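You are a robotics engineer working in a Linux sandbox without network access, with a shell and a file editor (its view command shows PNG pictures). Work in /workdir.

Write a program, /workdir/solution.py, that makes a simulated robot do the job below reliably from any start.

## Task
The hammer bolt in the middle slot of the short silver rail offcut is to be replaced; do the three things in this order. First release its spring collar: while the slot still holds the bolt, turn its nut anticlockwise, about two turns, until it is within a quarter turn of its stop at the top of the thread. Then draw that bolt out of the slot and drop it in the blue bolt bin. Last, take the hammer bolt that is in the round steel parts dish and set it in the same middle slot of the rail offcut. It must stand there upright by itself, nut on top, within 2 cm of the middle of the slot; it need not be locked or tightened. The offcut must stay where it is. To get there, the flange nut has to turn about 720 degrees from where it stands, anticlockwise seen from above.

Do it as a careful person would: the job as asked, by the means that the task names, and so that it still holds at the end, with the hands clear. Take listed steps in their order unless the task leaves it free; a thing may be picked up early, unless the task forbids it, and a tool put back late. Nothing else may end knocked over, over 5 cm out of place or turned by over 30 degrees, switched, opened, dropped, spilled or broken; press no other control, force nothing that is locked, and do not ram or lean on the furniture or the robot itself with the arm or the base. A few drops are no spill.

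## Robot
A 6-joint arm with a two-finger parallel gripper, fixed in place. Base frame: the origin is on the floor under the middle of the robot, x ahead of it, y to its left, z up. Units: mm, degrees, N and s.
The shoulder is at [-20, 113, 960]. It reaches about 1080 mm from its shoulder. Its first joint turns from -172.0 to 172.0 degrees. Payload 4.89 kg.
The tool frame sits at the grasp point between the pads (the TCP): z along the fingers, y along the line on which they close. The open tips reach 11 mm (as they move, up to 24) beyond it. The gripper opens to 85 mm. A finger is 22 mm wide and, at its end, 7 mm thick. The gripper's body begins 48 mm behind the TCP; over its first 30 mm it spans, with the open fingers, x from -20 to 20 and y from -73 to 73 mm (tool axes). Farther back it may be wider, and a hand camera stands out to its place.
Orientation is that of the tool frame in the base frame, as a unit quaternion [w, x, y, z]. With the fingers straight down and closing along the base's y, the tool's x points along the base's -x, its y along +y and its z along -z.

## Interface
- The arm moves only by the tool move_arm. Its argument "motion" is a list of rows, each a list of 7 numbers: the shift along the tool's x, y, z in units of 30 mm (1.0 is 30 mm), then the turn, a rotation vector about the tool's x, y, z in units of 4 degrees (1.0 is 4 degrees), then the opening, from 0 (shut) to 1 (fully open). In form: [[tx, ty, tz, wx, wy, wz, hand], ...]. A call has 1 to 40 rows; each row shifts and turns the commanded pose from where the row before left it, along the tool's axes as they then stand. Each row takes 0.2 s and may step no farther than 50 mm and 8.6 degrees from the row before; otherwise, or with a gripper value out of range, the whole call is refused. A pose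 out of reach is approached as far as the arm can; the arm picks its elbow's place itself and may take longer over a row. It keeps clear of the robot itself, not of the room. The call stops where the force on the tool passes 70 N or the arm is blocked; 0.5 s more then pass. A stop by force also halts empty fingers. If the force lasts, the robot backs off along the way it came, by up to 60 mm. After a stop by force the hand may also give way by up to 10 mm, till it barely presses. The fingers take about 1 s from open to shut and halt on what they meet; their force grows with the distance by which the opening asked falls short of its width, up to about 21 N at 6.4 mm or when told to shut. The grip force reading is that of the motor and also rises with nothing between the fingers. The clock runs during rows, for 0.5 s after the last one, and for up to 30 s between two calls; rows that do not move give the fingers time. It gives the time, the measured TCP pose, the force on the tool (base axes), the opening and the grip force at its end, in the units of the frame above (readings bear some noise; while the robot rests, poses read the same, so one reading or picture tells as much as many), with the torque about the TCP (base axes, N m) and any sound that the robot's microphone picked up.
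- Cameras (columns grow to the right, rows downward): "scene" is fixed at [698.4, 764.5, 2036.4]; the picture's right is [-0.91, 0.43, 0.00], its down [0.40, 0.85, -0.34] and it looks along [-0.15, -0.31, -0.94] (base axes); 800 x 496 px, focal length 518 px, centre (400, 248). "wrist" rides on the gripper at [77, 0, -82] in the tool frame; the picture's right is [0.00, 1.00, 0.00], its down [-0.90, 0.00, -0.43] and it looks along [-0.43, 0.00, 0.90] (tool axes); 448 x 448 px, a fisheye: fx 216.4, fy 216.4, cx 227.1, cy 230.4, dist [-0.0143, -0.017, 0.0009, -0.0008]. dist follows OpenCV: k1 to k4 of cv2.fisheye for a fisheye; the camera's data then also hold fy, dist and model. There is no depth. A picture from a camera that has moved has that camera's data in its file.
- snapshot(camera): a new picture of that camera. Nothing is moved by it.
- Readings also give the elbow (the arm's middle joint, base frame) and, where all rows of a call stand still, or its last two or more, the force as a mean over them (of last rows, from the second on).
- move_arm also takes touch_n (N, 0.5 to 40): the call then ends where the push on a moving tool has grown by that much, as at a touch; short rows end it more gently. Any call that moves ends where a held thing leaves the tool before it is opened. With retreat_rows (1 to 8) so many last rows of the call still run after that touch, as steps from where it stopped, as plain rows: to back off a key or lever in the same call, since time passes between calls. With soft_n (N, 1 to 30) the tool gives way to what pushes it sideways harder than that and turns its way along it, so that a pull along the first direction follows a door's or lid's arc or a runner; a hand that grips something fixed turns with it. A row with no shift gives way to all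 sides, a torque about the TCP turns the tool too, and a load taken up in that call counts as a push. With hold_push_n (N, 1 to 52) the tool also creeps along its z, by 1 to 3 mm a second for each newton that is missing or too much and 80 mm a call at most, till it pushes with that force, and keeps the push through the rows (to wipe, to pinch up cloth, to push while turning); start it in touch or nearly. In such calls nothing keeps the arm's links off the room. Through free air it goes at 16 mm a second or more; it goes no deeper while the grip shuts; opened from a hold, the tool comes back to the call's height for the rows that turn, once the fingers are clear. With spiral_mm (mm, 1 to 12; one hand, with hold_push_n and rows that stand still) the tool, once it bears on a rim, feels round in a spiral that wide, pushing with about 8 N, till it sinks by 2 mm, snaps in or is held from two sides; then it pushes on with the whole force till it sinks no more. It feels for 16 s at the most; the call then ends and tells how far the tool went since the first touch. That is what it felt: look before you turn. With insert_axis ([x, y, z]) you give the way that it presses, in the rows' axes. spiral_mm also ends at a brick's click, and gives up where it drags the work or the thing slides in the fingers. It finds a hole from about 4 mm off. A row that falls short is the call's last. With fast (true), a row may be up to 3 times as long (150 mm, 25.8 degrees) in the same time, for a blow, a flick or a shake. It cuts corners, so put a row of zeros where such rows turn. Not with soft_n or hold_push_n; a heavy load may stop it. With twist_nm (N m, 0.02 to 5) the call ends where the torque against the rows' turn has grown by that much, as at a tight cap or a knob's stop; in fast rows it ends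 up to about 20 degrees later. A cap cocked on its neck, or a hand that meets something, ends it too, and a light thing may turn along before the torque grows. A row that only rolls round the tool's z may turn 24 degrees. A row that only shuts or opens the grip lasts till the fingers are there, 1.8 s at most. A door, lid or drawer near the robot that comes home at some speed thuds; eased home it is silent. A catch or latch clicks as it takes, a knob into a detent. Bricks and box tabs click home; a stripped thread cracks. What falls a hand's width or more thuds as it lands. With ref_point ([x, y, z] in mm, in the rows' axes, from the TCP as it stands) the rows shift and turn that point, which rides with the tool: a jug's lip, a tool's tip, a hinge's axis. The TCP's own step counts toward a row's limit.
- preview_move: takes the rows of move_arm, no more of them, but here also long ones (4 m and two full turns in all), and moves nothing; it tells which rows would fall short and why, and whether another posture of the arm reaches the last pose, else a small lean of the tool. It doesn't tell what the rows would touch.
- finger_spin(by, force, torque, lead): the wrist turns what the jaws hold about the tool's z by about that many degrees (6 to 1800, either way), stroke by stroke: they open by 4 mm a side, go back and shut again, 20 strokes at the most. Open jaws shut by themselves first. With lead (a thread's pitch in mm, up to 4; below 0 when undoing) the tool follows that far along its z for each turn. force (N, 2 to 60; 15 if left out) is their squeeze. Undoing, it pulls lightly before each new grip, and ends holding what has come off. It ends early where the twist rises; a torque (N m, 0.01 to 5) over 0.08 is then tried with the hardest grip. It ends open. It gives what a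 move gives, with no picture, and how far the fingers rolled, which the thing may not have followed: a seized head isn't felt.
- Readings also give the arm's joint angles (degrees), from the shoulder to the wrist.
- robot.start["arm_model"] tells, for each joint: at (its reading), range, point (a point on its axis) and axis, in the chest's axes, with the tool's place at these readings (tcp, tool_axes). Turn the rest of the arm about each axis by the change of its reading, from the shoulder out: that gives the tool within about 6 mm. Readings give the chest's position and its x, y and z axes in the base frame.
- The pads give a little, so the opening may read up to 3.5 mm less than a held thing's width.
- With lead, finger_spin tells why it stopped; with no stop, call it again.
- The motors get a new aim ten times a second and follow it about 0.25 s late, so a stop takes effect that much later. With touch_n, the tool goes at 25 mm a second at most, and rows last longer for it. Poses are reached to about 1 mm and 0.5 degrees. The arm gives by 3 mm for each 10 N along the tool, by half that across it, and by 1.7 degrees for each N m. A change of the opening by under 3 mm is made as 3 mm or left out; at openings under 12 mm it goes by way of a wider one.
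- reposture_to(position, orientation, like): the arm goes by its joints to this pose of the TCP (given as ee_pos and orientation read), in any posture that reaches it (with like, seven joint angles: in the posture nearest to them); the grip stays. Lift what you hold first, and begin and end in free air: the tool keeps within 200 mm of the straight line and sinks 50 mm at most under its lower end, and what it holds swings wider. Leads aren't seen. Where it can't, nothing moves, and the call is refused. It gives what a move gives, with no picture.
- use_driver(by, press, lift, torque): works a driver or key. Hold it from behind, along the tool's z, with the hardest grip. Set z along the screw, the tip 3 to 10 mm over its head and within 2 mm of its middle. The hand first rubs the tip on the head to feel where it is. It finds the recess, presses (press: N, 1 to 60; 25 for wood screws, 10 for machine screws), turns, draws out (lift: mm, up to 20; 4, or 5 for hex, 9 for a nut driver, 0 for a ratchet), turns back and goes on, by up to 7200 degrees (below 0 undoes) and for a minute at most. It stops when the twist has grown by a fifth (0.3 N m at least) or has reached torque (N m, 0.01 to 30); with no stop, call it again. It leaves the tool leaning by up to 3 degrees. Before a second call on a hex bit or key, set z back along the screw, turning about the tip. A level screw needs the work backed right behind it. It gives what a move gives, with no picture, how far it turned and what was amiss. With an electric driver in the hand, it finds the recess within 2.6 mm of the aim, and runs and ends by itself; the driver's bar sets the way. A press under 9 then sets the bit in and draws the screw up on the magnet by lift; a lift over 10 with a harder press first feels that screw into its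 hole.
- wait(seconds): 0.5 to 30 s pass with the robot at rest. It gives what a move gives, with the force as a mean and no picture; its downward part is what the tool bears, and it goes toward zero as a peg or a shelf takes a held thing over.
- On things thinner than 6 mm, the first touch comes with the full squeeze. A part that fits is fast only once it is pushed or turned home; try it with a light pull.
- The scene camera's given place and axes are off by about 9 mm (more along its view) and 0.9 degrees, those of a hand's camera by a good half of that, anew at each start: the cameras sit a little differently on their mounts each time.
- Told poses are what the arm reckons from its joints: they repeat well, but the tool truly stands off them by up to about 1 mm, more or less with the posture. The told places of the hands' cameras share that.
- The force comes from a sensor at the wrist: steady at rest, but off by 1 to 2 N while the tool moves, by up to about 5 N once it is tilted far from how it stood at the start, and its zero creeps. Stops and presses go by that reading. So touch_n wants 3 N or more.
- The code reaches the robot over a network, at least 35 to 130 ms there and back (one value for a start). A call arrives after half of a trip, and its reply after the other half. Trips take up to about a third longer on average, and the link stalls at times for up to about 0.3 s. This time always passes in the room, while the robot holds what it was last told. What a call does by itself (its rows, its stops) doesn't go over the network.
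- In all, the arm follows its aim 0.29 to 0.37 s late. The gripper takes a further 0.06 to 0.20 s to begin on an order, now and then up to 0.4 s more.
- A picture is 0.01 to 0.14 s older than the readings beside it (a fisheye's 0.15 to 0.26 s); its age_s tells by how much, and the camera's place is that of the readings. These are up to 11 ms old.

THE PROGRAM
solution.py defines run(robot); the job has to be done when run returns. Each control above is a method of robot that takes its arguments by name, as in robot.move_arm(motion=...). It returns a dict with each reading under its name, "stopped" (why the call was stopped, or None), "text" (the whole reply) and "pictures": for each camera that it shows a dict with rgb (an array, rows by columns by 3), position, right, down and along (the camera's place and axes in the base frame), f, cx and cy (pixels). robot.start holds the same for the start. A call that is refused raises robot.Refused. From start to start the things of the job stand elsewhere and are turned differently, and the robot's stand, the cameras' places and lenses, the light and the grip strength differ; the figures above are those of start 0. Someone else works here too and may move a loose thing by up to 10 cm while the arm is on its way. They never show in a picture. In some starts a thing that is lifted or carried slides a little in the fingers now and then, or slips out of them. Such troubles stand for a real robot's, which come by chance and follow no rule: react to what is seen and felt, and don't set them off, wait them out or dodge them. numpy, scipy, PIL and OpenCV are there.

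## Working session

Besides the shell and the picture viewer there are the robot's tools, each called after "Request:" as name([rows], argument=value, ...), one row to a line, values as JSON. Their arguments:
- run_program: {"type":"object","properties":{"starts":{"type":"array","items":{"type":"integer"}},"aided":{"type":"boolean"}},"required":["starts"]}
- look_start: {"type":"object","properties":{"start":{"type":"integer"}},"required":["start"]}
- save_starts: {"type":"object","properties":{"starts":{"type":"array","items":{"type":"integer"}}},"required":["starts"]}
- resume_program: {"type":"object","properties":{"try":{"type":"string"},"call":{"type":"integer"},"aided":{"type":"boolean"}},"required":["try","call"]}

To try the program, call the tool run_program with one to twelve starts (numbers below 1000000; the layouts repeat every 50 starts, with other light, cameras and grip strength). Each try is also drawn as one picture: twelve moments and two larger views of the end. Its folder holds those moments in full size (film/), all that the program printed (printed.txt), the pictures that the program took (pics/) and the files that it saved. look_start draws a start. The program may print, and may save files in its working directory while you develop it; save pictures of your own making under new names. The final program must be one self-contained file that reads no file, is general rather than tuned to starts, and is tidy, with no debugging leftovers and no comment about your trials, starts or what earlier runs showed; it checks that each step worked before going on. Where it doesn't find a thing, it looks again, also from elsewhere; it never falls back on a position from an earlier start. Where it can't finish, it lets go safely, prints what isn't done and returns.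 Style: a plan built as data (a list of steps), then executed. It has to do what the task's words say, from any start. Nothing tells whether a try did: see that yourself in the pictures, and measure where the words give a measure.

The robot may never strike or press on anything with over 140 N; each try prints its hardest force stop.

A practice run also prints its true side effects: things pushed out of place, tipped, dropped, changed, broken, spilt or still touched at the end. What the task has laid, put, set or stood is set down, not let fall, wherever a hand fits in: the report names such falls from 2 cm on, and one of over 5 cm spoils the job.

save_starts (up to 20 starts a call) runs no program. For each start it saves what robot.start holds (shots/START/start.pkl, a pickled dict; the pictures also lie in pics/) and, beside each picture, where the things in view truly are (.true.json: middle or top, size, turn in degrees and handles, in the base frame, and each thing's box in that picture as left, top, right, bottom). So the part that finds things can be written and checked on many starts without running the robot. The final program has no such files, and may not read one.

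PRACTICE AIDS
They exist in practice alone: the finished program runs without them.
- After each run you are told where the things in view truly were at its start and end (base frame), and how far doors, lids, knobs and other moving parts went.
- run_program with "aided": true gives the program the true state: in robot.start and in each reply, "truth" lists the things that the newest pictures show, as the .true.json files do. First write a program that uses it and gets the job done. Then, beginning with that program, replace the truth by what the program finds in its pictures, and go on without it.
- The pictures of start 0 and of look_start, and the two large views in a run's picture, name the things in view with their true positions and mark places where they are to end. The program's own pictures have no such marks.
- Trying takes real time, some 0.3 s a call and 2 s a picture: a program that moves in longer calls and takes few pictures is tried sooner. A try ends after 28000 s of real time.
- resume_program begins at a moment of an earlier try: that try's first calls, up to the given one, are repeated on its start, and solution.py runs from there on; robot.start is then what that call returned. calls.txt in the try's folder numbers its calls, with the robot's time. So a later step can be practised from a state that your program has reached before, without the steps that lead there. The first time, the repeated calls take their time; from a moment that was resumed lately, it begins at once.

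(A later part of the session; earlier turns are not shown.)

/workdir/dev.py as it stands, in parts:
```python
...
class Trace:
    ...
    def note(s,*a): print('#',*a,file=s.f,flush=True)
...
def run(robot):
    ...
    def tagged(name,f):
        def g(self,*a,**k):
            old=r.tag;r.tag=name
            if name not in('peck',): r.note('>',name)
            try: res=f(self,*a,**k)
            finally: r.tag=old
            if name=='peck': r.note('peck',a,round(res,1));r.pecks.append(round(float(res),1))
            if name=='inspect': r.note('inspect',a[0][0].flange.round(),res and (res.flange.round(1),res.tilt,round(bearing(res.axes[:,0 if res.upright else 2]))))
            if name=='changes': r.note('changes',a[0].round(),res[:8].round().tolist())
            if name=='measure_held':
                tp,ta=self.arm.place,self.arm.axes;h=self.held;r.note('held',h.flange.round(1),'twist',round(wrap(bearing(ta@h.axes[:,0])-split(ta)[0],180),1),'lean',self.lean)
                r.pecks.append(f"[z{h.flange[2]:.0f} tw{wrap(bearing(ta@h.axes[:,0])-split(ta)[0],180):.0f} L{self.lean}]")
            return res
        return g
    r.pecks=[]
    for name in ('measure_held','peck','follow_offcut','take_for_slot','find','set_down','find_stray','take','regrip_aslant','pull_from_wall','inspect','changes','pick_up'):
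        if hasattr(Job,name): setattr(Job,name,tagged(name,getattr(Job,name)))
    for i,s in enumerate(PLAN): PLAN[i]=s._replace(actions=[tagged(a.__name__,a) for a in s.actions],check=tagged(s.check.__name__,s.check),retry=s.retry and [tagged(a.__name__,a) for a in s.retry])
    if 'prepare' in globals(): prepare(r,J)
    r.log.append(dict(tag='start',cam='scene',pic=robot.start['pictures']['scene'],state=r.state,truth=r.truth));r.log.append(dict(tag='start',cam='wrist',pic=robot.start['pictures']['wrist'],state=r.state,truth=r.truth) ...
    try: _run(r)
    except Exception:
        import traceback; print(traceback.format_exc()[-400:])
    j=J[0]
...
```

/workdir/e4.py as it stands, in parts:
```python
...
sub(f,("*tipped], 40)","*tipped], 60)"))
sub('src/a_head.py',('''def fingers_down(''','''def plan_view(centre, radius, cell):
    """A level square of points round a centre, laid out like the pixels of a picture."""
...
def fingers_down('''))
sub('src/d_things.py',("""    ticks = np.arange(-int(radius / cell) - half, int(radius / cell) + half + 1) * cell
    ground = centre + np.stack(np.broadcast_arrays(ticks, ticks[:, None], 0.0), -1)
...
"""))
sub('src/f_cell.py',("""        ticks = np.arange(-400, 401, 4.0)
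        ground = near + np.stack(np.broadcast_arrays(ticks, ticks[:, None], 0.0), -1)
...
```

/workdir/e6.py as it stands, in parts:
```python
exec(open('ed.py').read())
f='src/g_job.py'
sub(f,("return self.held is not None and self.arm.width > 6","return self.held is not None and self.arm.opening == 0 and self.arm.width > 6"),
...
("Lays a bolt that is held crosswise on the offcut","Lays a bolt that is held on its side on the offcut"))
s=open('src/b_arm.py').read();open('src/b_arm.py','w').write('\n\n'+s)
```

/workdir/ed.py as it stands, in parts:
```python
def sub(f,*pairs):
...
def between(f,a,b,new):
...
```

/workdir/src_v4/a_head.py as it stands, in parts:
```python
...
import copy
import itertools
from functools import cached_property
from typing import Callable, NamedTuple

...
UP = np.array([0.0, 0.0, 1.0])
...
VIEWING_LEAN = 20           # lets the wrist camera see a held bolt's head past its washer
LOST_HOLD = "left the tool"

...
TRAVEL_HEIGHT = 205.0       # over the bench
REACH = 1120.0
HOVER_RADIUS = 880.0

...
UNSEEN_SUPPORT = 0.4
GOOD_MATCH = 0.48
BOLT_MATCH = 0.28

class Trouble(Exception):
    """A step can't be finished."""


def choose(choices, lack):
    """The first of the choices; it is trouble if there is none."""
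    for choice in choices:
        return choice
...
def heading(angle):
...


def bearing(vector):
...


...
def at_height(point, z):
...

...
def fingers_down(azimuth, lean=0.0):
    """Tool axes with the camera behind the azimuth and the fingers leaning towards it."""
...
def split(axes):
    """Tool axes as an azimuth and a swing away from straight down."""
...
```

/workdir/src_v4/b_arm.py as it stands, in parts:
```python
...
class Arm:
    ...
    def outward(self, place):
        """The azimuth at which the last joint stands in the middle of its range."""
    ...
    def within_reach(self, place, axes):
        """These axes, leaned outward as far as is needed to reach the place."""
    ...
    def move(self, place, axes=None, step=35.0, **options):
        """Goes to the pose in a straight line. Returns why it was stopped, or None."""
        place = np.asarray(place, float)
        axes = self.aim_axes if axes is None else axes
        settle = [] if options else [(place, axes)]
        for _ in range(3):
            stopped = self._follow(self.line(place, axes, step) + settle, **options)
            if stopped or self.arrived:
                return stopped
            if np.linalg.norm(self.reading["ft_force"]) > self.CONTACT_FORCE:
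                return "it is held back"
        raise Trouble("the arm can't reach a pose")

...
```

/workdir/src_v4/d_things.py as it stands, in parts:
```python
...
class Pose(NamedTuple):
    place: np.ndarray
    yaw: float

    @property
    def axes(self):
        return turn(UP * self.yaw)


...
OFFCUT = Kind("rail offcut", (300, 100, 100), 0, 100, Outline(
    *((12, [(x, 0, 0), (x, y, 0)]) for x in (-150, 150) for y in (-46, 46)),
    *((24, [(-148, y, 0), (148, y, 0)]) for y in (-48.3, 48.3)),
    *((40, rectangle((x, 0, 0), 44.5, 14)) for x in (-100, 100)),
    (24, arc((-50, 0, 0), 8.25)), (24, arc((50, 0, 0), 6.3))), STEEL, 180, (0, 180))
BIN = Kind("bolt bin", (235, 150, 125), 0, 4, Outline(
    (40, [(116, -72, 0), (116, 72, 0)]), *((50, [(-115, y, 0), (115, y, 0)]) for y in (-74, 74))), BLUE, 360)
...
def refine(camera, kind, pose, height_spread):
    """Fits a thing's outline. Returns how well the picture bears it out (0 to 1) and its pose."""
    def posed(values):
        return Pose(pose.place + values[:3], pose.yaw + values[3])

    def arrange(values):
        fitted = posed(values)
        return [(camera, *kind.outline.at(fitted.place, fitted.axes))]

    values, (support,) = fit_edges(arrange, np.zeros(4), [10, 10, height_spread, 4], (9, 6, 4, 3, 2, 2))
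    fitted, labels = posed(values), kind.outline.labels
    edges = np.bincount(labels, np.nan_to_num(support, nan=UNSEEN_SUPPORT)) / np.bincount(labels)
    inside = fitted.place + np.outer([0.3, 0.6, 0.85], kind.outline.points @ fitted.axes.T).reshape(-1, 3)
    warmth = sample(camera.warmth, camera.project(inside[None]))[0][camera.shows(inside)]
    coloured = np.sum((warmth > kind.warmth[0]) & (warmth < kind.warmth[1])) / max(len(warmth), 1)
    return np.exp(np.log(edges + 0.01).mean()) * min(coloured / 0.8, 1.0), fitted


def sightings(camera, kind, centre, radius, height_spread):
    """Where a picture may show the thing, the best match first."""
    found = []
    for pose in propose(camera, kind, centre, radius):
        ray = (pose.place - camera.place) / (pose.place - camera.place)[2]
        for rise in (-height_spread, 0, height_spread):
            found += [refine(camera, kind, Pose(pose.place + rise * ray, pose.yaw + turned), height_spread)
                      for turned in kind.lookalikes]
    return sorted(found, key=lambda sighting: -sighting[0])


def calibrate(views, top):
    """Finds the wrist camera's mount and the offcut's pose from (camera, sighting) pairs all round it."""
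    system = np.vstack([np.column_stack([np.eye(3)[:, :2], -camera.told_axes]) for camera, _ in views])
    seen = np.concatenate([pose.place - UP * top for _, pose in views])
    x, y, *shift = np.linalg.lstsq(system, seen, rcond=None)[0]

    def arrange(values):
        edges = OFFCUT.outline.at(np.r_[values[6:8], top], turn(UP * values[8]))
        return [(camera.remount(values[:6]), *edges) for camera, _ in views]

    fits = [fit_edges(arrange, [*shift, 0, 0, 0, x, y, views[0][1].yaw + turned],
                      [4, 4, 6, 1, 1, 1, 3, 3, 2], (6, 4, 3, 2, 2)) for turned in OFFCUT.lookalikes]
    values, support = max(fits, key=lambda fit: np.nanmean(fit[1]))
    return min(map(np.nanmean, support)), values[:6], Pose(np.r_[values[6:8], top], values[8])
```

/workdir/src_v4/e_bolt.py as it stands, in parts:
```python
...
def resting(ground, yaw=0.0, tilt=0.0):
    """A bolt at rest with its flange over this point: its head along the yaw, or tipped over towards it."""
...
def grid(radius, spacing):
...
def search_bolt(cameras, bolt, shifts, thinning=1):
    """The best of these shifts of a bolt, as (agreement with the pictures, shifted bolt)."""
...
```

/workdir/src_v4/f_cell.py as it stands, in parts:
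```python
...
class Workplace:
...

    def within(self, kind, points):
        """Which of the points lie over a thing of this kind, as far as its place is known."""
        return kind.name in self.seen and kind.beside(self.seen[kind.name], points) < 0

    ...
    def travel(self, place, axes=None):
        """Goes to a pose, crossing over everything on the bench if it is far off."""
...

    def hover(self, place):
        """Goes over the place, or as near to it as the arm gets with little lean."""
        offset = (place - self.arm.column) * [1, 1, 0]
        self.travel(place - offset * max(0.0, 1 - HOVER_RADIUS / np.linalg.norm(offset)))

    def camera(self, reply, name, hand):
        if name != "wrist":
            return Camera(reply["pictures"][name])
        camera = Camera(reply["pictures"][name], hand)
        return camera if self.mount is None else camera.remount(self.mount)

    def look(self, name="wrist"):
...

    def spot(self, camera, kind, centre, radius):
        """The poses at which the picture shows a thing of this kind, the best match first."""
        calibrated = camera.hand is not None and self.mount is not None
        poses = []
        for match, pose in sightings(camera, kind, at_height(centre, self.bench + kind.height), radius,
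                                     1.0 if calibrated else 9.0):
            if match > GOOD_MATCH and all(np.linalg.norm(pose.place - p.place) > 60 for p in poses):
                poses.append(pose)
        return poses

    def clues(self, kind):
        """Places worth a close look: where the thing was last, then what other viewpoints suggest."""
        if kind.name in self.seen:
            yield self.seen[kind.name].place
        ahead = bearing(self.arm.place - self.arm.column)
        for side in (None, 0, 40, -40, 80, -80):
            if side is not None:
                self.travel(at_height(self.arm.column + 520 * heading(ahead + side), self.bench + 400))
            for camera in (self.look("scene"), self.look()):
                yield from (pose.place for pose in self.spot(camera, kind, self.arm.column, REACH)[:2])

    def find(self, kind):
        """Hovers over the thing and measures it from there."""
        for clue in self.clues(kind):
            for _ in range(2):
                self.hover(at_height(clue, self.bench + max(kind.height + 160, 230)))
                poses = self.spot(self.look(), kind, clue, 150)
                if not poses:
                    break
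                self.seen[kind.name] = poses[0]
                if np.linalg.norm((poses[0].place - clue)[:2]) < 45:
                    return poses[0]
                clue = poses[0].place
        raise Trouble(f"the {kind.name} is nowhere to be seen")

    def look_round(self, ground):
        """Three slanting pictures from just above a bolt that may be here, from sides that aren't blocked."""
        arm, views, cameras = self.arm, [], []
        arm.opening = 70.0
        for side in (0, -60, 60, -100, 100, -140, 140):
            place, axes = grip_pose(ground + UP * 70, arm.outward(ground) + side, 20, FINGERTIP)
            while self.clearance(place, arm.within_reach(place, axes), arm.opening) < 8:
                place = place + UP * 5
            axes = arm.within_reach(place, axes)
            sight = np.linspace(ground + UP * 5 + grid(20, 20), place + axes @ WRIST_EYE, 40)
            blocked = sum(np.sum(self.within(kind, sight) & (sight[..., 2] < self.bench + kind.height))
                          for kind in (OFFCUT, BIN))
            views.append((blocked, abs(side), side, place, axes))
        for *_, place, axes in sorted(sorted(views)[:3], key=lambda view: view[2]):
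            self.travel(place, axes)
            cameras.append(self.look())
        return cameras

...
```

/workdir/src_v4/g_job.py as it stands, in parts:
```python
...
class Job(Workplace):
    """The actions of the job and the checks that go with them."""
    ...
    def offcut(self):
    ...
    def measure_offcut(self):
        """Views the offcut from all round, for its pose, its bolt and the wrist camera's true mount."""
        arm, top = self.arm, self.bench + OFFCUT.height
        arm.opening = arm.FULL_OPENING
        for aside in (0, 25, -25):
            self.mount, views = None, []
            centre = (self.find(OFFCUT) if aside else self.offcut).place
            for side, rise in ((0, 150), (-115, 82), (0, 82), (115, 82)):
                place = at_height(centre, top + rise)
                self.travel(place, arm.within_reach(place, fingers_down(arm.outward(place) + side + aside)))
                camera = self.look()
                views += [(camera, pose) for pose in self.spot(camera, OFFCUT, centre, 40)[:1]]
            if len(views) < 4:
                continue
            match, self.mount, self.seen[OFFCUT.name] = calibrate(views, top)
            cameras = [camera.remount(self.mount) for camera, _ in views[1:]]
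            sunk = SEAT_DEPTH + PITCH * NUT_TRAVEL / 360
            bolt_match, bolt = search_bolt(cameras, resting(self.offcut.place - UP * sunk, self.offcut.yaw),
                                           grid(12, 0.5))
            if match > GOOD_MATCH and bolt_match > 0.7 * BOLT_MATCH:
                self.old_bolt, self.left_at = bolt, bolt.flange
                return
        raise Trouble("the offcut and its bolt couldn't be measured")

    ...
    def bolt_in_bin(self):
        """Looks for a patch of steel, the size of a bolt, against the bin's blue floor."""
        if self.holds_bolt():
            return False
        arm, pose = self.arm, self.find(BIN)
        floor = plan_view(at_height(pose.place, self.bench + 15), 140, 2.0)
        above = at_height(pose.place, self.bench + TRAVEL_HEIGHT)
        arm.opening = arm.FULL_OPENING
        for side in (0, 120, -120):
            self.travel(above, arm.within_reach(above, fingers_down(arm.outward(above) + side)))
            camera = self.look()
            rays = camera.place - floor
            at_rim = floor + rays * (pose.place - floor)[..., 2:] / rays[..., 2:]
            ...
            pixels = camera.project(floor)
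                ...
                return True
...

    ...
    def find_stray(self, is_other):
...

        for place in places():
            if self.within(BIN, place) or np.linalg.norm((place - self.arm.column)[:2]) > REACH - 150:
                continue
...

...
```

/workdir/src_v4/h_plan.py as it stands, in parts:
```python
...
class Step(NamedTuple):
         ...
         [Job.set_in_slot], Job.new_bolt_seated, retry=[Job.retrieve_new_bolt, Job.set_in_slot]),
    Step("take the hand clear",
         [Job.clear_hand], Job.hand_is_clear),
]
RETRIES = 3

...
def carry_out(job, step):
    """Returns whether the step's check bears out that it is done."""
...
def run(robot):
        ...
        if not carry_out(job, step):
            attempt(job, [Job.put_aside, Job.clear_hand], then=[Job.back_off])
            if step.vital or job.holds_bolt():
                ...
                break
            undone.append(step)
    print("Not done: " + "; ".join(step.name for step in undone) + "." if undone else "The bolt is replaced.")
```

Request:
run_program(starts=[75], aided=true)

```text
start 75: the program ran to its end; ended at 7 s after 34 calls; force stops 0; side effects: none; picture: runs/028_start75/film.png
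truly, at the start (base frame, mm): flange nut middle [777.0, -204.0, 975.0], turned to 720.0 degrees (shut 0.0, open 3703.0); bolt bin middle [368.0, -576.0, 912.0], turned -2.0 degrees; hammer bolt middle [390.0, -170.0, 890.0], turned -90.0 degrees; rail offcut middle [777.0, -204.0, 900.0], turned 26.0 degrees; flange nut middle [390.0, -170.0, 904.0], turned to 0.0 degrees (shut 0.0, open 3703.0); sprung washer middle [390.0, -170.0, 878.0], slid to -0.0 (shut 0.0, open 18.0); steel parts dish middle [390.0, -170.0, 871.0], turned -90.0 degrees; sprung washer middle [777.0, -204.0, 953.0], slid to -0.0 (shut 0.0, open 18.0)
truly, at the end (base frame, mm): flange nut middle [777.0, -204.0, 975.0], turned to 720.0 degrees (shut 0.0, open 3703.0); bolt bin middle [368.0, -576.0, 912.0], turned -2.0 degrees; hammer bolt middle [390.0, -170.0, 890.0], turned -90.0 degrees; rail offcut middle [777.0, -204.0, 900.0], turned 26.0 degrees; flange nut middle [390.0, -170.0, 904.0], turned to 0.0 degrees (shut 0.0, open 3703.0); sprung washer middle [390.0, -170.0, 878.0], slid to -0.0 (shut 0.0, open 18.0); steel parts dish middle [390.0, -170.0, 871.0], turned -90.0 degrees; sprung washer middle [777.0, -204.0, 953.0], slid to -0.0 (shut 0.0, open 18.0)
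truly, parts that move: flange nut turns from 0 (shut) to 3703 (open) degrees: 720 at the start, 720 to 720 on the way, 720 at the end; flange nut turns from 0 (shut) to 3703 (open) degrees: 0 at the start, 0 to 0 on the way, 0 at the end; sprung washer slides from 0 (shut) to 18 (open) mm: -0 at the start, -0 to -0 on the way, -0 at the end
column [6.010e+01 1.000e-01 9.601e+02] 133.95897999999997 241.95236 99.95735999999998
-25 920 0 0 r 200 wrist 200 row 29, 30 (row 29: the arm would meet the robot's body; sho
-25 920 20 0 r 240 wrist 177 row 25, 26, 27, 28, 29, 30 (row 25: the arm would meet the r
-25 920 20 60 r 250 wrist 181 row 24, 25, 26, 27, 28, 29, 30 (row 24: the arm would meet t
-25 920 20 -60 every row is in reach
-25 920 20 120 r 220 wrist 225 row 27, 28, 29, 30 (row 27: the arm would meet the robot's b
-25 920 20 -120 every row is in reach
-25 920 0 90 r 200 wrist 200 row 29, 30 (row 29: the arm would meet the robot's body; sho
-25 920 0 -90 r 200 wrist 200 row 29, 30 (row 29: the arm would meet the robot's body; sho
-25 1080 0 0 every row is in reach
-25 1080 20 0 every row is in reach
-25 1080 20 60 r 200 wrist 124 row 29, 30 (row 29: the arm can't take that pose from this p
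-25 1080 20 -60 every row is in reach
-25 1080 20 120 every row is in reach
-25 1080 20 -120 every row is in reach
-25 1080 0 90 every row is in reach
-25 1080 0 -90 every row is in reach
10 920 0 0 r 200 wrist 200 row 29, 30 (row 29: the arm would meet the robot's body; sho
10 920 20 0 r 240 wrist 177 row 25, 26, 27, 28, 29, 30 (row 25: the arm would meet the r
10 920 20 60 r 250 wrist 181 row 24, 25, 26, 27, 28, 29, 30 (row 24: the arm would meet t
10 920 20 -60 every row is in reach
10 920 20 120 r 220 wrist 225 row 27, 28, 29, 30 (row 27: the arm would meet the robot's b
10 920 20 -120 every row is in reach
10 920 0 90 r 200 wrist 200 row 29, 30 (row 29: the arm would meet the robot's body; sho
10 920 0 -90 r 200 wrist 200 row 29, 30 (row 29: the arm would meet the robot's body; sho
10 1080 0 0 every row is in reach
10 1080 20 0 every row is in reach
10 1080 20 60 r 200 wrist 124 row 29, 30 (row 29: the arm can't take that pose from this p
10 1080 20 -60 every row is in reach
10 1080 20 120 every row is in reach
10 1080 20 -120 every row is in reach
10 1080 0 90 every row is in reach
10 1080 0 -90 every row is in reach
```

```bash
cd /workdir && cat ed.py && cat > e1.py <<'E'
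from ed import *
sub('src/a_head.py',
("import itertools\n","import itertools\nfrom contextlib import suppress\n"),
("REACH = 1120.0\n","NEAREST, REACH = 300.0, 1120.0      # from the robot's column\n"),
("GOOD_MATCH = 0.48\n","GOOD_MATCH, SURE_MATCH = 0.48, 0.7\n"),
('''    """A step can't be finished."""
''','''    """A step can't be finished."""


class OutOfReach(Trouble):
    """The arm doesn't get to a pose."""
'''))
sub('src/b_arm.py',('''raise Trouble("the arm can't reach a pose")''','''raise OutOfReach("the arm can't reach a pose")'''))
sub('src/d_things.py',
('''    yaw: float

''','''    yaw: float
    match: float = 0.0      # how well a picture bears it out (0 to 1)

'''),
('''    """Fits a thing's outline. Returns how well the picture bears it out (0 to 1) and its pose."""''',
 '''    """The pose near this one at which the thing's outline fits the picture best."""'''),
("    return np.exp(np.log(edges + 0.01).mean()) * min(coloured / 0.8, 1.0), fitted",
 "    return fitted._replace(match=np.exp(np.log(edges + 0.01).mean()) * min(coloured / 0.8, 1.0))"),
("    return sorted(found, key=lambda sighting: -sighting[0])","    return sorted(found, key=lambda pose: -pose.match)"),
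('''    """Finds the wrist camera's mount and the offcut's pose from (camera, sighting) pairs all round it."""''',
 '''    """Finds the wrist camera's mount and the offcut's pose from (camera, pose) pairs all round it."""'''),
("    return min(map(np.nanmean, support)), values[:6], Pose(np.r_[values[6:8], top], values[8])",
 "    return values[:6], Pose(np.r_[values[6:8], top], values[8], min(map(np.nanmean, support)))"))
sub('src/g_job.py',
("match, self.mount, self.seen[OFFCUT.name] = calibrate(views, top)","self.mount, self.seen[OFFCUT.name] = calibrate(views, top)"),
('''            bolt_match, bolt = search_bolt(cameras, resting(self.offcut.place - UP * sunk, self.offcut.yaw),
                                           grid(12, 0.5))
            if match > GOOD_MATCH and bolt_match > 0.7 * BOLT_MATCH:''',
'''            match, bolt = search_bolt(cameras, resting(self.offcut.place - UP * sunk, self.offcut.yaw), grid(12, 0.5))
            if self.offcut.match > GOOD_MATCH and match > 0.7 * BOLT_MATCH:'''),
("if self.within(BIN, place) or np.linalg.norm((place - self.arm.column)[:2]) > REACH - 150:",
 "if self.within(BIN, place) or not self.in_range(place, REACH - 150):"))
between('src/f_cell.py','    def hover(self','    def camera(self','''    def hover(self, place, roll=0.0):
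        """Goes over the place, or as near to it as the arm gets with little lean."""
        arm = self.arm
        offset = (place - arm.column) * [1, 1, 0]
        place = place - offset * max(0.0, 1 - HOVER_RADIUS / np.linalg.norm(offset))
        self.travel(place, arm.within_reach(place, fingers_down(arm.outward(place) + roll, self.lean)))

''')
between('src/f_cell.py','    def spot(self','    def look_round(self','''    def spot(self, camera, kind, centre, radius):
        """The poses at which the picture shows a thing of this kind, the best match first."""
        calibrated = camera.hand is not None and self.mount is not None
        poses = []
        for pose in sightings(camera, kind, at_height(centre, self.bench + kind.height), radius,
                              1.0 if calibrated else 9.0):
            if (pose.match > GOOD_MATCH and self.in_range(pose.place)
                    and all(np.linalg.norm(pose.place - other.place) > 60 for other in poses)):
                poses.append(pose)
        return poses

    def clues(self, kind):
        """Places worth a close look: where the thing was last, then what other viewpoints suggest."""
        if kind.name in self.seen:
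            yield self.seen[kind.name].place
        for direction in (None, 0, 40, 80, 10, -30, -65):
            if direction is not None:
                with suppress(OutOfReach):
                    self.travel(at_height(self.arm.column + 520 * heading(direction), self.bench + 400))
            for camera in (self.look("scene"), self.look()):
                yield from (pose.place for pose in self.spot(camera, kind, self.arm.column, REACH)[:2])

    def view_from_above(self, kind, clue):
        """The thing's pose near a clue, or None. While in doubt, the hand turns round for further views."""
        poses = []
        for roll in (0, 120, -120):
            with suppress(OutOfReach):
                self.hover(at_height(clue, self.bench + max(kind.height + 160, 230)), roll)
                poses += self.spot(self.look(), kind, clue, 150)
            if any(pose.match > SURE_MATCH for pose in poses):
                break
        return max(poses, key=lambda pose: pose.match, default=None)

    def find(self, kind):
        """Hovers over the thing and measures it from there."""
        for clue in self.clues(kind):
            for _ in range(2):
                pose = self.view_from_above(kind, clue)
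                if pose is None:
                    break
                self.seen[kind.name] = pose
                if np.linalg.norm((pose.place - clue)[:2]) < 45:
                    return pose
                clue = pose.place
        raise Trouble(f"the {kind.name} is nowhere to be seen")

''')
sub('src/f_cell.py',('''    def within(self, kind, points):''','''    def in_range(self, point, farthest=REACH):
        """Whether a point lies where the arm can work: neither on the robot, nor behind it, nor too far."""
        offset = point - self.arm.column
        return NEAREST < np.hypot(*offset[:2]) < farthest and abs(bearing(offset)) < 110

    def within(self, kind, points):'''))
E
python e1.py && grep -n "self.travel(place)\|self.travel(at_height\|axes=None" src/f_cell.py src/g_job.py
```

```text
def sub(f,*pairs):
    s=open(f).read()
    for a,b in pairs:
        assert s.count(a)==1,(f,a,s.count(a))
        s=s.replace(a,b)
    open(f,'w').write(s)
def between(f,a,b,new):
    s=open(f).read();i=s.index(a);j=s.index(b,i) if b else len(s)
    open(f,'w').write(s[:i]+new+s[j:])
src/f_cell.py:52:    def go(self, place, axes=None, step=35.0):
src/f_cell.py:58:    def feel(self, place, axes=None, step=2.0, **options):
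src/f_cell.py:65:    def travel(self, place, axes=None):
src/f_cell.py:111:                    self.travel(at_height(self.arm.column + 520 * heading(direction), self.bench + 400))
src/g_job.py:30:    def descend(self, place, axes=None):
src/g_job.py:118:        self.travel(place)
```

```bash
cd /workdir && cat > e2.py <<'E'
from ed import *
between('src/f_cell.py','    def hover(self','    def camera(self','''    def hover(self, place, roll=0.0):
        """Goes over the place, or as near to it as the arm gets with little lean."""
        offset = (place - self.arm.column) * [1, 1, 0]
        self.travel(place - offset * max(0.0, 1 - HOVER_RADIUS / np.linalg.norm(offset)), roll=roll)

''')
sub('src/f_cell.py',('''    def travel(self, place, axes=None):
        """Goes to a pose, crossing over everything on the bench if it is far off."""
        arm, safe = self.arm, self.bench + TRAVEL_HEIGHT
        axes = arm.within_reach(place, fingers_down(arm.outward(place), self.lean)) if axes is None else axes
''','''    def travel(self, place, axes=None, roll=0.0):
        """Goes to a pose, or to a place with this roll, crossing over everything on the bench if it is far off."""
        arm, safe = self.arm, self.bench + TRAVEL_HEIGHT
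        if axes is None:
            axes = arm.within_reach(place, fingers_down(arm.outward(place) + roll, self.lean))
'''))
sub('src/g_job.py',('''            for side, rise in ((0, 150), (-115, 82), (0, 82), (115, 82)):
                place = at_height(centre, top + rise)
                self.travel(place, arm.within_reach(place, fingers_down(arm.outward(place) + side + aside)))
''','''            for roll, rise in ((0, 150), (-115, 82), (0, 82), (115, 82)):
                self.travel(at_height(centre, top + rise), roll=roll + aside)
'''),
('''        above = at_height(pose.place, self.bench + TRAVEL_HEIGHT)
        arm.opening = arm.FULL_OPENING
        for side in (0, 120, -120):
            self.travel(above, arm.within_reach(above, fingers_down(arm.outward(above) + side)))
''','''        arm.opening = arm.FULL_OPENING
        for roll in VIEWING_ROLLS:
            self.travel(at_height(pose.place, self.bench + TRAVEL_HEIGHT), roll=roll)
'''))
sub('src/f_cell.py',("for roll in (0, 120, -120):","for roll in VIEWING_ROLLS:"))
sub('src/a_head.py',("LOST_HOLD =","VIEWING_ROLLS = (0, 120, -120)\nLOST_HOLD ="))
sub('src/h_plan.py',('''    Step("take the hand clear",
         [Job.clear_hand], Job.hand_is_clear),
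]
''',''']
LAST_STEP = Step("take the hand clear", [Job.clear_hand], Job.hand_is_clear)    # whether or not the plan succeeds
'''),
('''[Job.put_aside, Job.clear_hand], then''','''[Job.put_aside], then'''),
('''            undone.append(step)
    print(''','''            undone.append(step)
    if not carry_out(job, LAST_STEP):
        undone.append(LAST_STEP)
    print('''))
sub('dev.py',("            if name=='changes':","            if name=='view_from_above': r.note('view',a[0].name,a[1].round(),res and (res.place.round(),round(res.yaw),round(res.match,2)));(res is None or res.match<SURE_MATCH) and r.pecks.append(f'<{a[0].name[-4:]} {res and round(float(res.match),2)}>')\n            if name=='changes':"),
("'changes','pick_up')","'changes','pick_up','view_from_above')"))
E
python e2.py && ./build.sh dev.py && awk 'length>118' src/*.py; python -m pyflakes solution.py 2>&1 | head
```

```text
python3.13: No module named pyflakes
```

Request:
run_program(starts=[63,75,64,51,61,113], aided=true)

```text
start 63: the program ran to its end; ended at 246 s after 108 calls; force stops 0; side effects: none; picture: runs/029_start63/film.png
truly, at the start (base frame, mm): flange nut middle [456.0, 617.0, 975.0], turned to 720.0 degrees (shut 0.0, open 3703.0); hammer bolt middle [456.0, 617.0, 965.0], turned -7.0 degrees; bolt bin middle [988.0, 400.0, 912.0], turned -155.0 degrees; hammer bolt middle [470.0, 390.0, 890.0], turned 0.0 degrees; rail offcut middle [456.0, 617.0, 900.0], turned -7.0 degrees
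truly, at the end (base frame, mm): flange nut middle [1023.0, 345.0, 894.0], turned to 0.0 degrees (shut 0.0, open 3703.0); hammer bolt middle [1023.0, 345.0, 880.0], turned -34.0 degrees; bolt bin middle [988.0, 400.0, 912.0], turned -155.0 degrees; hammer bolt middle [455.0, 617.0, 965.0], turned -9.0 degrees; rail offcut middle [456.0, 617.0, 900.0], turned -7.0 degrees; flange nut middle [455.0, 617.0, 979.0], turned to 0.0 degrees (shut 0.0, open 3703.0); sprung washer middle [455.0, 617.0, 953.0], slid to -0.0 (shut 0.0, open 18.0); steel parts dish middle [470.0, 390.0, 871.0], turned 0.0 degrees; marker pen middle [790.0, 680.0, 859.0], turned 25.0 degrees
truly, parts that move: flange nut turns from 0 (shut) to 3703 (open) degrees: 720 at the start, 0 to 720 on the way, 0 at the end; flange nut turns from 0 (shut) to 3703 (open) degrees: 720 at the start, 720 to 720 on the way, 720 at the end; sprung washer slides from 0 (shut) to 18 (open) mm: -0 at the start, -0 to -0 on the way, -0 at the end; flange nut turns from 0 (shut) to 3703 (open) degrees: 0 at the start, 0 to 0 on the way, 0 at the end; flange nut turns from 0 (shut) to 3703 (open) degrees: 609.1 at the start, 609 to 609.1 on the way, 609 at the end; flange nut turns from 0 (shut) to 3703 (open) degrees: 488.5 at the start, 488.5 to 488.5 on the way, 488.5 at the end; flange nut turns from 0 (shut) to 3703 (open) degrees: 368.4 at the start, 368.3 to 368.4 on the way, 368.3 at the end; flange nut turns from 0 (shut) to 3703 (open) degrees: 249.5 at the start, 249.5 to 249.5 on the way, 249.5 at the end
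The bolt is replaced.
turned 726 [z11 tw0 L20] 1.3 1.1 1.1 1.2 11.8 calls 108 t 245.6

start 75: the program ran to its end; ended at 246 s after 104 calls; force stops 0; side effects: none; picture: runs/029_start75/film.png
truly, at the start (base frame, mm): flange nut middle [777.0, -204.0, 975.0], turned to 720.0 degrees (shut 0.0, open 3703.0); bolt bin middle [368.0, -576.0, 912.0], turned -2.0 degrees; hammer bolt middle [390.0, -170.0, 890.0], turned -90.0 degrees; rail offcut middle [777.0, -204.0, 900.0], turned 26.0 degrees; flange nut middle [390.0, -170.0, 904.0], turned to 0.0 degrees (shut 0.0, open 3703.0); sprung washer middle [390.0, -170.0, 878.0], slid to -0.0 (shut 0.0, open 18.0); steel parts dish middle [390.0, -170.0, 871.0], turned -90.0 degrees; sprung washer middle [777.0, -204.0, 953.0], slid to -0.0 (shut 0.0, open 18.0)
truly, at the end (base frame, mm): flange nut middle [370.0, -556.0, 894.0], turned to 0.0 degrees (shut 0.0, open 3703.0); hammer bolt middle [370.0, -556.0, 880.0], turned -17.0 degrees; bolt bin middle [368.0, -576.0, 912.0], turned -2.0 degrees; hammer bolt middle [775.0, -204.0, 965.0], turned 25.0 degrees; rail offcut middle [777.0, -204.0, 900.0], turned 26.0 degrees; flange nut middle [775.0, -204.0, 979.0], turned to 0.0 degrees (shut 0.0, open 3703.0); sprung washer middle [775.0, -204.0, 953.0], slid to -0.0 (shut 0.0, open 18.0); slotted rail middle [1000.0, -42.0, 900.0], turned -90.0 degrees; marker pen middle [680.0, -490.0, 859.0], turned -65.0 degrees; short bracket middle [820.0, -530.0, 856.0], turned -20.0 degrees
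truly, parts that move: flange nut turns from 0 (shut) to 3703 (open) degrees: 720 at the start, 720 to 720 on the way, 720 at the end; flange nut turns from 0 (shut) to 3703 (open) degrees: 0 at the start, 0 to 0 on the way, 0 at the end; sprung washer slides from 0 (shut) to 18 (open) mm: -0 at the start, -0 to -0 on the way, -0 at the end; flange nut turns from 0 (shut) to 3703 (open) degrees: 655.4 at the start, 535.4 to 655.4 on the way, 535.4 at the end; flange nut turns from 0 (shut) to 3703 (open) degrees: 415.7 at the start, 415.6 to 415.7 on the way, 415.6 at the end; flange nut turns from 0 (shut) to 3703 (open) degrees: 295.7 at the start, 176 to 295.7 on the way, 176 at the end; flange nut turns from 0 (shut) to 3703 (open) degrees: 56.2 at the start, -0 to 56.2 on the way, -0 at the end; flange nut turns from 0 (shut) to 3703 (open) degrees: 0 at the start, 0 to 0 on the way, 0 at the end
The bolt is replaced.
turned 727 [z14 tw1 L20] 1.3 1.1 11.8 calls 104 t 245.5

start 64: the program ran to its end; ended at 252 s after 119 calls; force stops 0; side effects: none; picture: runs/029_start64/film.png
truly, at the start (base frame, mm): flange nut middle [838.0, 355.0, 975.0], turned to 720.0 degrees (shut 0.0, open 3703.0); bolt bin middle [954.0, -238.0, 912.0], turned 65.0 degrees; rail offcut middle [838.0, 355.0, 900.0], turned -49.0 degrees
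truly, at the end (base frame, mm): flange nut middle [996.0, -300.0, 866.0], turned to 0.0 degrees (shut 0.0, open 3703.0); hammer bolt middle [984.0, -294.0, 869.0], turned 70.0 degrees; bolt bin middle [954.0, -238.0, 912.0], turned 65.0 degrees; hammer bolt middle [839.0, 355.0, 965.0], turned -51.0 degrees; rail offcut middle [838.0, 355.0, 900.0], turned -49.0 degrees; flange nut middle [839.0, 355.0, 979.0], turned to 0.0 degrees (shut 0.0, open 3703.0); sprung washer middle [839.0, 355.0, 953.0], slid to -0.0 (shut 0.0, open 18.0); slotted rail middle [984.0, 572.0, 900.0], turned -45.0 degrees
truly, parts that move: flange nut turns from 0 (shut) to 3703 (open) degrees: 720 at the start, 720 to 720 on the way, 720 at the end; flange nut turns from 0 (shut) to 3703 (open) degrees: 720 at the start, 720 to 720 on the way, 720 at the end; sprung washer slides from 0 (shut) to 18 (open) mm: -0 at the start, -0 to -0 on the way, -0 at the end; flange nut turns from 0 (shut) to 3703 (open) degrees: 0 at the start, 0 to 0 on the way, 0 at the end; flange nut turns from 0 (shut) to 3703 (open) degrees: 720 at the start, 720 to 720 on the way, 720 at the end; flange nut turns from 0 (shut) to 3703 (open) degrees: 689 at the start, 569.8 to 689 on the way, 569.8 at the end; flange nut turns from 0 (shut) to 3703 (open) degrees: 510.1 at the start, 449.5 to 510.1 on the way, 449.5 at the end; flange nut turns from 0 (shut) to 3703 (open) degrees: 510 at the start, 329.5 to 510 on the way, 329.5 at the end
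The bolt is replaced.
turned 725 [z10 tw2 L20] 10.9 calls 119 t 251.5

start 51: the program ran to its end; ended at 248 s after 107 calls; force stops 0; side effects: none; picture: runs/029_start51/film.png
truly, at the start (base frame, mm): flange nut middle [331.0, 772.0, 975.0], turned to 720.0 degrees (shut 0.0, open 3703.0); bolt bin middle [693.0, 439.0, 912.0], turned -42.0 degrees; rail offcut middle [331.0, 772.0, 900.0], turned -32.0 degrees
truly, at the end (base frame, mm): flange nut middle [688.0, 435.0, 894.0], turned to 0.0 degrees (shut 0.0, open 3703.0); bolt bin middle [693.0, 439.0, 912.0], turned -42.0 degrees; hammer bolt middle [331.0, 771.0, 965.0], turned 148.0 degrees; rail offcut middle [331.0, 772.0, 900.0], turned -32.0 degrees; flange nut middle [331.0, 771.0, 979.0], turned to 0.1 degrees (shut 0.0, open 3703.0); sprung washer middle [331.0, 771.0, 953.0], slid to -0.0 (shut 0.0, open 18.0); slotted rail middle [291.0, 1050.0, 900.0], turned 0.0 degrees; steel parts dish middle [420.0, 440.0, 871.0], turned 0.0 degrees
truly, parts that move: flange nut turns from 0 (shut) to 3703 (open) degrees: 720 at the start, 720 to 720 on the way, 720 at the end; flange nut turns from 0 (shut) to 3703 (open) degrees: 720 at the start, 720 to 720 on the way, 720 at the end; sprung washer slides from 0 (shut) to 18 (open) mm: -0 at the start, -0 to -0 on the way, -0 at the end; flange nut turns from 0 (shut) to 3703 (open) degrees: 0 at the start, 0 to 0 on the way, 0 at the end; flange nut turns from 0 (shut) to 3703 (open) degrees: 720 at the start, 720 to 720 on the way, 720 at the end; flange nut turns from 0 (shut) to 3703 (open) degrees: 630.3 at the start, 630.3 to 630.3 on the way, 630.3 at the end; flange nut turns from 0 (shut) to 3703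 (open) degrees: 510.5 at the start, 510.4 to 510.6 on the way, 510.4 at the end; flange nut turns from 0 (shut) to 3703 (open) degrees: 390.5 at the start, 390.5 to 390.5 on the way, 390.5 at the end
The bolt is replaced.
turned 725 [z11 tw0 L20] -0.2 -0.2 -3.1 [z14 tw-0 L20] 10.5 calls 107 t 247.8

start 61: the program ran to its end; ended at 233 s after 96 calls; force stops 0; side effects: none; picture: runs/029_start61/film.png
truly, at the start (base frame, mm): flange nut middle [246.0, 764.0, 975.0], turned to 720.0 degrees (shut 0.0, open 3703.0); hammer bolt middle [246.0, 764.0, 965.0], turned -12.0 degrees; bolt bin middle [963.0, 433.0, 912.0], turned -85.0 degrees; rail offcut middle [246.0, 764.0, 900.0], turned -12.0 degrees
truly, at the end (base frame, mm): flange nut middle [996.0, 479.0, 866.0], turned to -0.0 degrees (shut 0.0, open 3703.0); hammer bolt middle [983.0, 475.0, 869.0], turned -54.0 degrees; bolt bin middle [963.0, 433.0, 912.0], turned -85.0 degrees; hammer bolt middle [245.0, 764.0, 965.0], turned -12.0 degrees; rail offcut middle [246.0, 764.0, 900.0], turned -12.0 degrees; flange nut middle [245.0, 764.0, 979.0], turned to 0.0 degrees (shut 0.0, open 3703.0); sprung washer middle [245.0, 764.0, 953.0], slid to -0.0 (shut 0.0, open 18.0); slotted rail middle [341.0, 1050.0, 900.0], turned 0.0 degrees; angle connector middle [73.0, 1066.0, 916.0], turned 0.0 degrees
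truly, parts that move: flange nut turns from 0 (shut) to 3703 (open) degrees: 720 at the start, 0 to 720 on the way, -0 at the end; flange nut turns from 0 (shut) to 3703 (open) degrees: 720 at the start, 720 to 720 on the way, 720 at the end; sprung washer slides from 0 (shut) to 18 (open) mm: -0 at the start, -0 to -0 on the way, -0 at the end; flange nut turns from 0 (shut) to 3703 (open) degrees: 0 at the start, 0 to 0 on the way, 0 at the end; flange nut turns from 0 (shut) to 3703 (open) degrees: 644.7 at the start, 524.7 to 644.7 on the way, 524.7 at the end; flange nut turns from 0 (shut) to 3703 (open) degrees: 404.9 at the start, 404.9 to 404.9 on the way, 404.9 at the end; flange nut turns from 0 (shut) to 3703 (open) degrees: 285 at the start, 164.8 to 285 on the way, 164.8 at the end; flange nut turns from 0 (shut) to 3703 (open) degrees: 284.8 at the start, 284.8 to 284.8 on the way, 284.8 at the end
The bolt is replaced.
turned 727 [z15 tw-1 L20] 11.9 calls 96 t 233.3

start 113: the program ran to its end; ended at 304 s after 127 calls; force stops 0; side effects: none; picture: runs/029_start113/film.png
truly, at the start (base frame, mm): flange nut middle [456.0, 617.0, 975.0], turned to 720.0 degrees (shut 0.0, open 3703.0); hammer bolt middle [456.0, 617.0, 965.0], turned -7.0 degrees; bolt bin middle [988.0, 400.0, 912.0], turned -155.0 degrees; hammer bolt middle [470.0, 390.0, 890.0], turned 0.0 degrees; rail offcut middle [456.0, 617.0, 900.0], turned -7.0 degrees
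truly, at the end (base frame, mm): flange nut middle [1054.0, 328.0, 866.0], turned to 0.0 degrees (shut 0.0, open 3703.0); hammer bolt middle [1041.0, 325.0, 869.0], turned 126.0 degrees; bolt bin middle [988.0, 400.0, 912.0], turned -155.0 degrees; hammer bolt middle [456.0, 617.0, 965.0], turned 174.0 degrees; rail offcut middle [456.0, 617.0, 900.0], turned -7.0 degrees; flange nut middle [456.0, 617.0, 979.0], turned to 0.0 degrees (shut 0.0, open 3703.0); sprung washer middle [456.0, 617.0, 953.0], slid to -0.0 (shut 0.0, open 18.0); steel parts dish middle [470.0, 390.0, 871.0], turned 0.0 degrees; marker pen middle [790.0, 680.0, 859.0], turned 25.0 degrees
truly, parts that move: flange nut turns from 0 (shut) to 3703 (open) degrees: 720 at the start, 0 to 720 on the way, 0 at the end; flange nut turns from 0 (shut) to 3703 (open) degrees: 720 at the start, 720 to 720 on the way, 720 at the end; sprung washer slides from 0 (shut) to 18 (open) mm: -0 at the start, -0 to -0 on the way, -0 at the end; flange nut turns from 0 (shut) to 3703 (open) degrees: 0 at the start, 0 to 0 on the way, 0 at the end; flange nut turns from 0 (shut) to 3703 (open) degrees: 720 at the start, 720 to 720 on the way, 720 at the end; flange nut turns from 0 (shut) to 3703 (open) degrees: 606.7 at the start, 606.7 to 606.7 on the way, 606.7 at the end; flange nut turns from 0 (shut) to 3703 (open) degrees: 606.6 at the start, 606.6 to 606.6 on the way, 606.6 at the end; flange nut turns from 0 (shut) to 3703 (open) degrees: 488.1 at the start, 368.3 to 488.1 on the way, 368.3 at the end
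The bolt is replaced.
turned 725 [z22 tw-1 L20] [z10 tw-5 L20] 0.3 0.2 0.2 0.1 11.0 calls 127 t 304.0
```

```bash
cd /workdir && for f in runs/0[12]*/trace.txt; do python - "$f" <<'E'
import re,sys
t=open(sys.argv[1]).read()
P=re.findall(r'# peck \((?:np.float64\()?([-\d.e]+)\)?, (?:np.float64\()?([-\d.e]+)\)?\) ([-\d.]+)',t)
if P: print(sys.argv[1].split('/')[1],len(P),[(round(float(a),1),round(float(b),1)) for a,b,c in P if float(c)>4],end=' | ')
E
done; echo; grep -B3 -A40 "> set_in_slot" runs/029_start63/trace.txt | cut -c1-200
```

```text
015_start0 1 [(0.0, 0.0)] | 015_start1 10 [(-0.7, 2.5)] | 015_start8 1 [(0.0, 0.0)] | 016_start10 1 [(0.0, 0.0)] | 016_start12 3 [(0.0, 0.0), (0.0, 0.0)] | 016_start14 1 [(0.0, 0.0)] | 016_start17 1 [(0.0, 0.0)] | 016_start24 6 [(0.0, 0.0)] | 016_start25 3 [(0.0, 1.2)] | 016_start36 3 [(0.0, 1.2)] | 016_start39 1 [(0.0, 0.0)] | 016_start5 3 [(0.0, 1.2)] | 016_start7 1 [(0.0, 0.0)] | 018_start2 3 [(0.0, 1.2)] | 020_start11 1 [(0.0, 0.0)] | 020_start13 1 [(0.0, 0.0)] | 020_start15 3 [(0.0, 1.2)] | 020_start16 1 [(0.0, 0.0)] | 020_start18 1 [(0.0, 0.0)] | 020_start19 1 [(0.0, 0.0)] | 020_start20 3 [(0.0, 1.2)] | 020_start21 1 [(0.0, 0.0)] | 020_start22 1 [(0.0, 0.0)] | 020_start23 1 [(0.0, 0.0)] | 020_start26 3 [(0.0, 0.0)] | 020_start9 1 [(0.0, 0.0)] | 021_start0 3 [(0.0, 1.2)] | 021_start2 1 [(0.0, 0.0)] | 021_start3 3 [(0.0, 1.2)] | 022_start27 1 [(0.0, 0.0)] | 022_start29 3 [(0.0, 1.2)] | 022_start30 1 [(0.0, 0.0)] | 023_start28 1 [(0.0, 0.0)] | 023_start29 50 [(0.0, 0.0)] | 023_start31 3 [(0.0, 1.2)] | 023_start32 2 [(0.0, -1.2)] | 024_start29 3 [(0.0, 1.2)] | 024_start33 4 [(-1.2, 0.0)] | 024_start34 3 [(0.0, 1.2)] | 025_start35 6 [(0.0, 0.0)] | 025_start37 2 [(0.0, -1.2)] | 025_start38 5 [(1.2, 0.0)] | 027_start63 6 [(0.0, 0.0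)] | 029_start113 5 [(1.2, 0.0)] | 029_start51 4 [(0.0, 0.0)] | 029_start61 1 [(0.0, 0.0)] | 029_start63 5 [(1.2, 0.0)] | 029_start64 1 [(0.0, 0.0)] | 029_start75 3 [(0.0, 1.2)] | 
76 2 [0.0, 0.0, 0.0, 0.0, 0.0, 0.0] 0 > t 182.0 [466.3, 388.0, 908.1] az -1.4 tilt 19.9 F [0.6, -0.4, 0.7] Mz 0.05 w 25.2 22.7 j6 34.7  
77 10 10 [-9.6, -0.0, -26.3, -0.0, -0.0, -0.0] 0 > t 184.7 [466.3, 388.5, 935.8] az -1.4 tilt 19.9 F [0.3, -0.1, -1.3] Mz 0.01 w 25.2 22.8 j6 34.7  
# > holds_new_bolt
# > set_in_slot
# > follow_offcut
# > find
# > view_from_above
78 5 [-40.5, -0.0, -111.2, 0.0, 0.0, 0.0] 0 > t 186.3 [466.4, 388.4, 1054.0] az -1.4 tilt 19.9 F [0.8, 0.5, -1.3] Mz -0.03 w 25.2 23.1 j6 34.7  
79 10 [-80.0, 210.0, -31.0, -15.6, 0.0, -45.6] 0 > t 189.0 [455.5, 615.3, 1108.9] az 46.8 tilt 20.0 F [-0.5, -0.2, -0.1] Mz -0.01 w 25.2 22.7 j6 -0.1  
80 snap 16 wrist view_from_above
# view rail offcut [456. 616. 950.] (array([456., 615., 950.]), 352, np.float64(0.82))
# > measure_held
81 11 [64.4, -73.5, 46.8, 17.2, 0.0, 51.3] 0 > t 194.0 [441.0, 526.0, 1044.2] az -7.5 tilt 20.1 F [0.5, 0.2, -1.1] Mz 0.0 w 25.2 22.8 j6 54.1  
82 snap 17 wrist measure_held
83 3 [-0.0, 62.0, 0.0, -0.0, 0.0, -0.0] 0 > t 195.5 [447.9, 587.4, 1044.0] az -7.5 tilt 20.1 F [0.7, -0.6, -0.9] Mz 0.04 w 25.2 23.2 j6 57.2  
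84 snap 18 wrist measure_held
# held [-0.9  0.1 11.3] twist 0.1 lean 20
85 3 [9.3, 27.9, 22.9, 0.1, 0.4, 0.1] 0 > t 199.8 [450.7, 615.3, 1019.3] az -7.5 tilt 19.5 F [0.5, -0.3, -1.5] Mz 0.03 w 25.2 23.1 j6 58.5  
86 4 30 [14.7, 0.1, 41.5, -0.0, -0.0, 0.0] 0 > t 204.4 [451.6, 615.8, 993.8] az -7.5 tilt 19.5 F [0.6, 0.1, 0.6] Mz 0.02 w 25.2 23.0 j6 58.5 stopped in row 20: the force on the tool changed b {'stoppe
# peck (np.float64(0.0), np.float64(0.0)) 1.3
87 3 [-4.7, -0.0, -13.2, 0.0, 0.0, 0.0] 0 > t 205.7 [451.6, 615.5, 1007.9] az -7.5 tilt 19.5 F [0.8, 0.0, -1.5] Mz -0.01 w 25.2 22.0 j6 58.5  
88 2 [0.0, -0.2, -0.0, 0.7, 0.0, 1.9] 0 > t 206.8 [451.6, 615.6, 1008.4] az -9.4 tilt 19.4 F [1.0, 0.2, -1.9] Mz -0.02 w 25.2 22.4 j6 60.7  
89 4 22 [10.6, 0.0, 29.9, 0.0, 0.0, 0.0] 0 > t 209.8 [451.1, 615.7, 994.0] az -9.4 tilt 19.6 F [-0.2, 0.1, 0.5] Mz 0.03 w 25.2 22.9 j6 60.7 stopped in row 12: the force on the tool changed b {'stopped
# peck (np.float64(0.0), np.float64(-1.2)) 1.1
90 3 [-4.7, -0.0, -13.2, 0.0, 0.0, 0.0] 0 > t 211.0 [451.2, 615.7, 1008.2] az -9.4 tilt 19.4 F [0.4, -0.3, -1.5] Mz 0.01 w 25.2 22.8 j6 60.7  
91 2 [-0.4, 0.9, 0.1, -1.4, -0.0, -3.8] 0 > t 212.1 [451.1, 616.8, 1007.5] az -5.3 tilt 19.4 F [0.4, -0.5, -1.3] Mz 0.03 w 25.2 22.8 j6 56.3  
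92 4 22 [10.7, 0.0, 30.1, -0.0, 0.0, 0.0] 0 > t 215.1 [451.9, 616.4, 994.0] az -5.4 tilt 19.5 F [0.3, 0.0, 0.5] Mz 0.04 w 25.2 23.0 j6 56.3 stopped in row 12: the force on the tool changed b {'stopped
# peck (np.float64(0.0), np.float64(1.2)) 1.1
93 3 [-4.7, -0.0, -13.2, 0.0, 0.0, 0.0] 0 > t 216.4 [451.9, 616.4, 1007.7] az -5.3 tilt 19.4 F [0.6, 0.2, -1.9] Mz 0.0 w 25.2 22.5 j6 56.3  
94 2 [0.2, -1.1, -0.1, 0.0, -0.0, -0.0] 0 > t 217.4 [450.7, 615.5, 1007.5] az -5.3 tilt 19.4 F [0.2, -0.4, -1.6] Mz 0.03 w 25.2 22.6 j6 56.3  
95 4 22 [10.7, 0.0, 30.1, -0.0, 0.0, -0.0] 0 > t 220.5 [451.0, 614.9, 993.9] az -5.4 tilt 19.5 F [0.3, -0.1, 0.9] Mz 0.03 w 25.2 22.5 j6 56.3 stopped in row 12: the force on the tool changed b {'stopp
# peck (np.float64(-1.2), np.float64(0.0)) 1.2
96 3 [-4.7, -0.0, -13.2, 0.0, 0.0, 0.0] 0 > t 221.8 [451.0, 614.9, 1007.4] az -5.3 tilt 19.4 F [0.7, -0.3, -2.2] Mz 0.01 w 25.2 22.9 j6 56.3  
97 2 [-0.5, 2.0, 0.2, 1.4, 0.0, 3.8] 0 > t 222.8 [451.5, 616.9, 1007.8] az -9.3 tilt 19.4 F [0.0, -0.5, -0.7] Mz 0.04 w 25.2 22.7 j6 60.6  
98 4 22 [10.7, 0.0, 30.0, 0.0, 0.0, -0.0] 0 > t 227.4 [451.7, 617.4, 983.3] az -9.3 tilt 19.5 F [1.0, -0.3, 0.8] Mz 0.03 w 25.2 22.5 j6 60.6 stopped in row 20: the force on the tool changed b {'stoppe
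# peck (np.float64(1.2), np.float64(0.0)) 11.8
99 2 [-0.2, -0.0, -0.7, 0.0, 0.0, 0.0] 0 > t 228.4 [452.0, 617.3, 983.7] az -9.3 tilt 19.4 F [0.7, -0.1, -0.6] Mz 0.01 w 25.2 22.7 j6 60.6  
100 1 [0.0, 0.0, 0.0, 0.0, 0.0, 0.0] 46 > t 229.7 [452.0, 617.3, 983.7] az -9.3 tilt 19.4 F [0.3, -0.2, 0.4] Mz 0.02 w 46.4 0.0 j6 60.6  
101 5 [-13.4, -0.1, -37.7, 0.0, 0.0, 0.0] 46 > t 231.4 [451.6, 617.1, 1023.4] az -9.3 tilt 19.4 F [0.8, -0.6, 0.0] Mz 0.01 w 46.4 0.0 j6 60.6  
# > new_bolt_seated
# > inspect
102 2 [-2.9, -0.6, -18.4, 1.2, -0.4, 3.6] 70 > t 232.5 [447.5, 617.0, 1041.7] az -13.2 tilt 20.1 F [0.9, 0.0, -0.1] Mz -0.01 w 70.3 0.0 j6 65.2  
103 snap 19 wrist inspect
104 12 [-0.4, -7.9, 0.1, -18.8, -0.0, -57.0] 70 > t 235.6 [450.1, 609.1, 1042.4] az 46.7 tilt 20.2 F [-0.2, -0.2, 0.8] Mz 0.0 w 70.3 0.1 j6 0.0  
```

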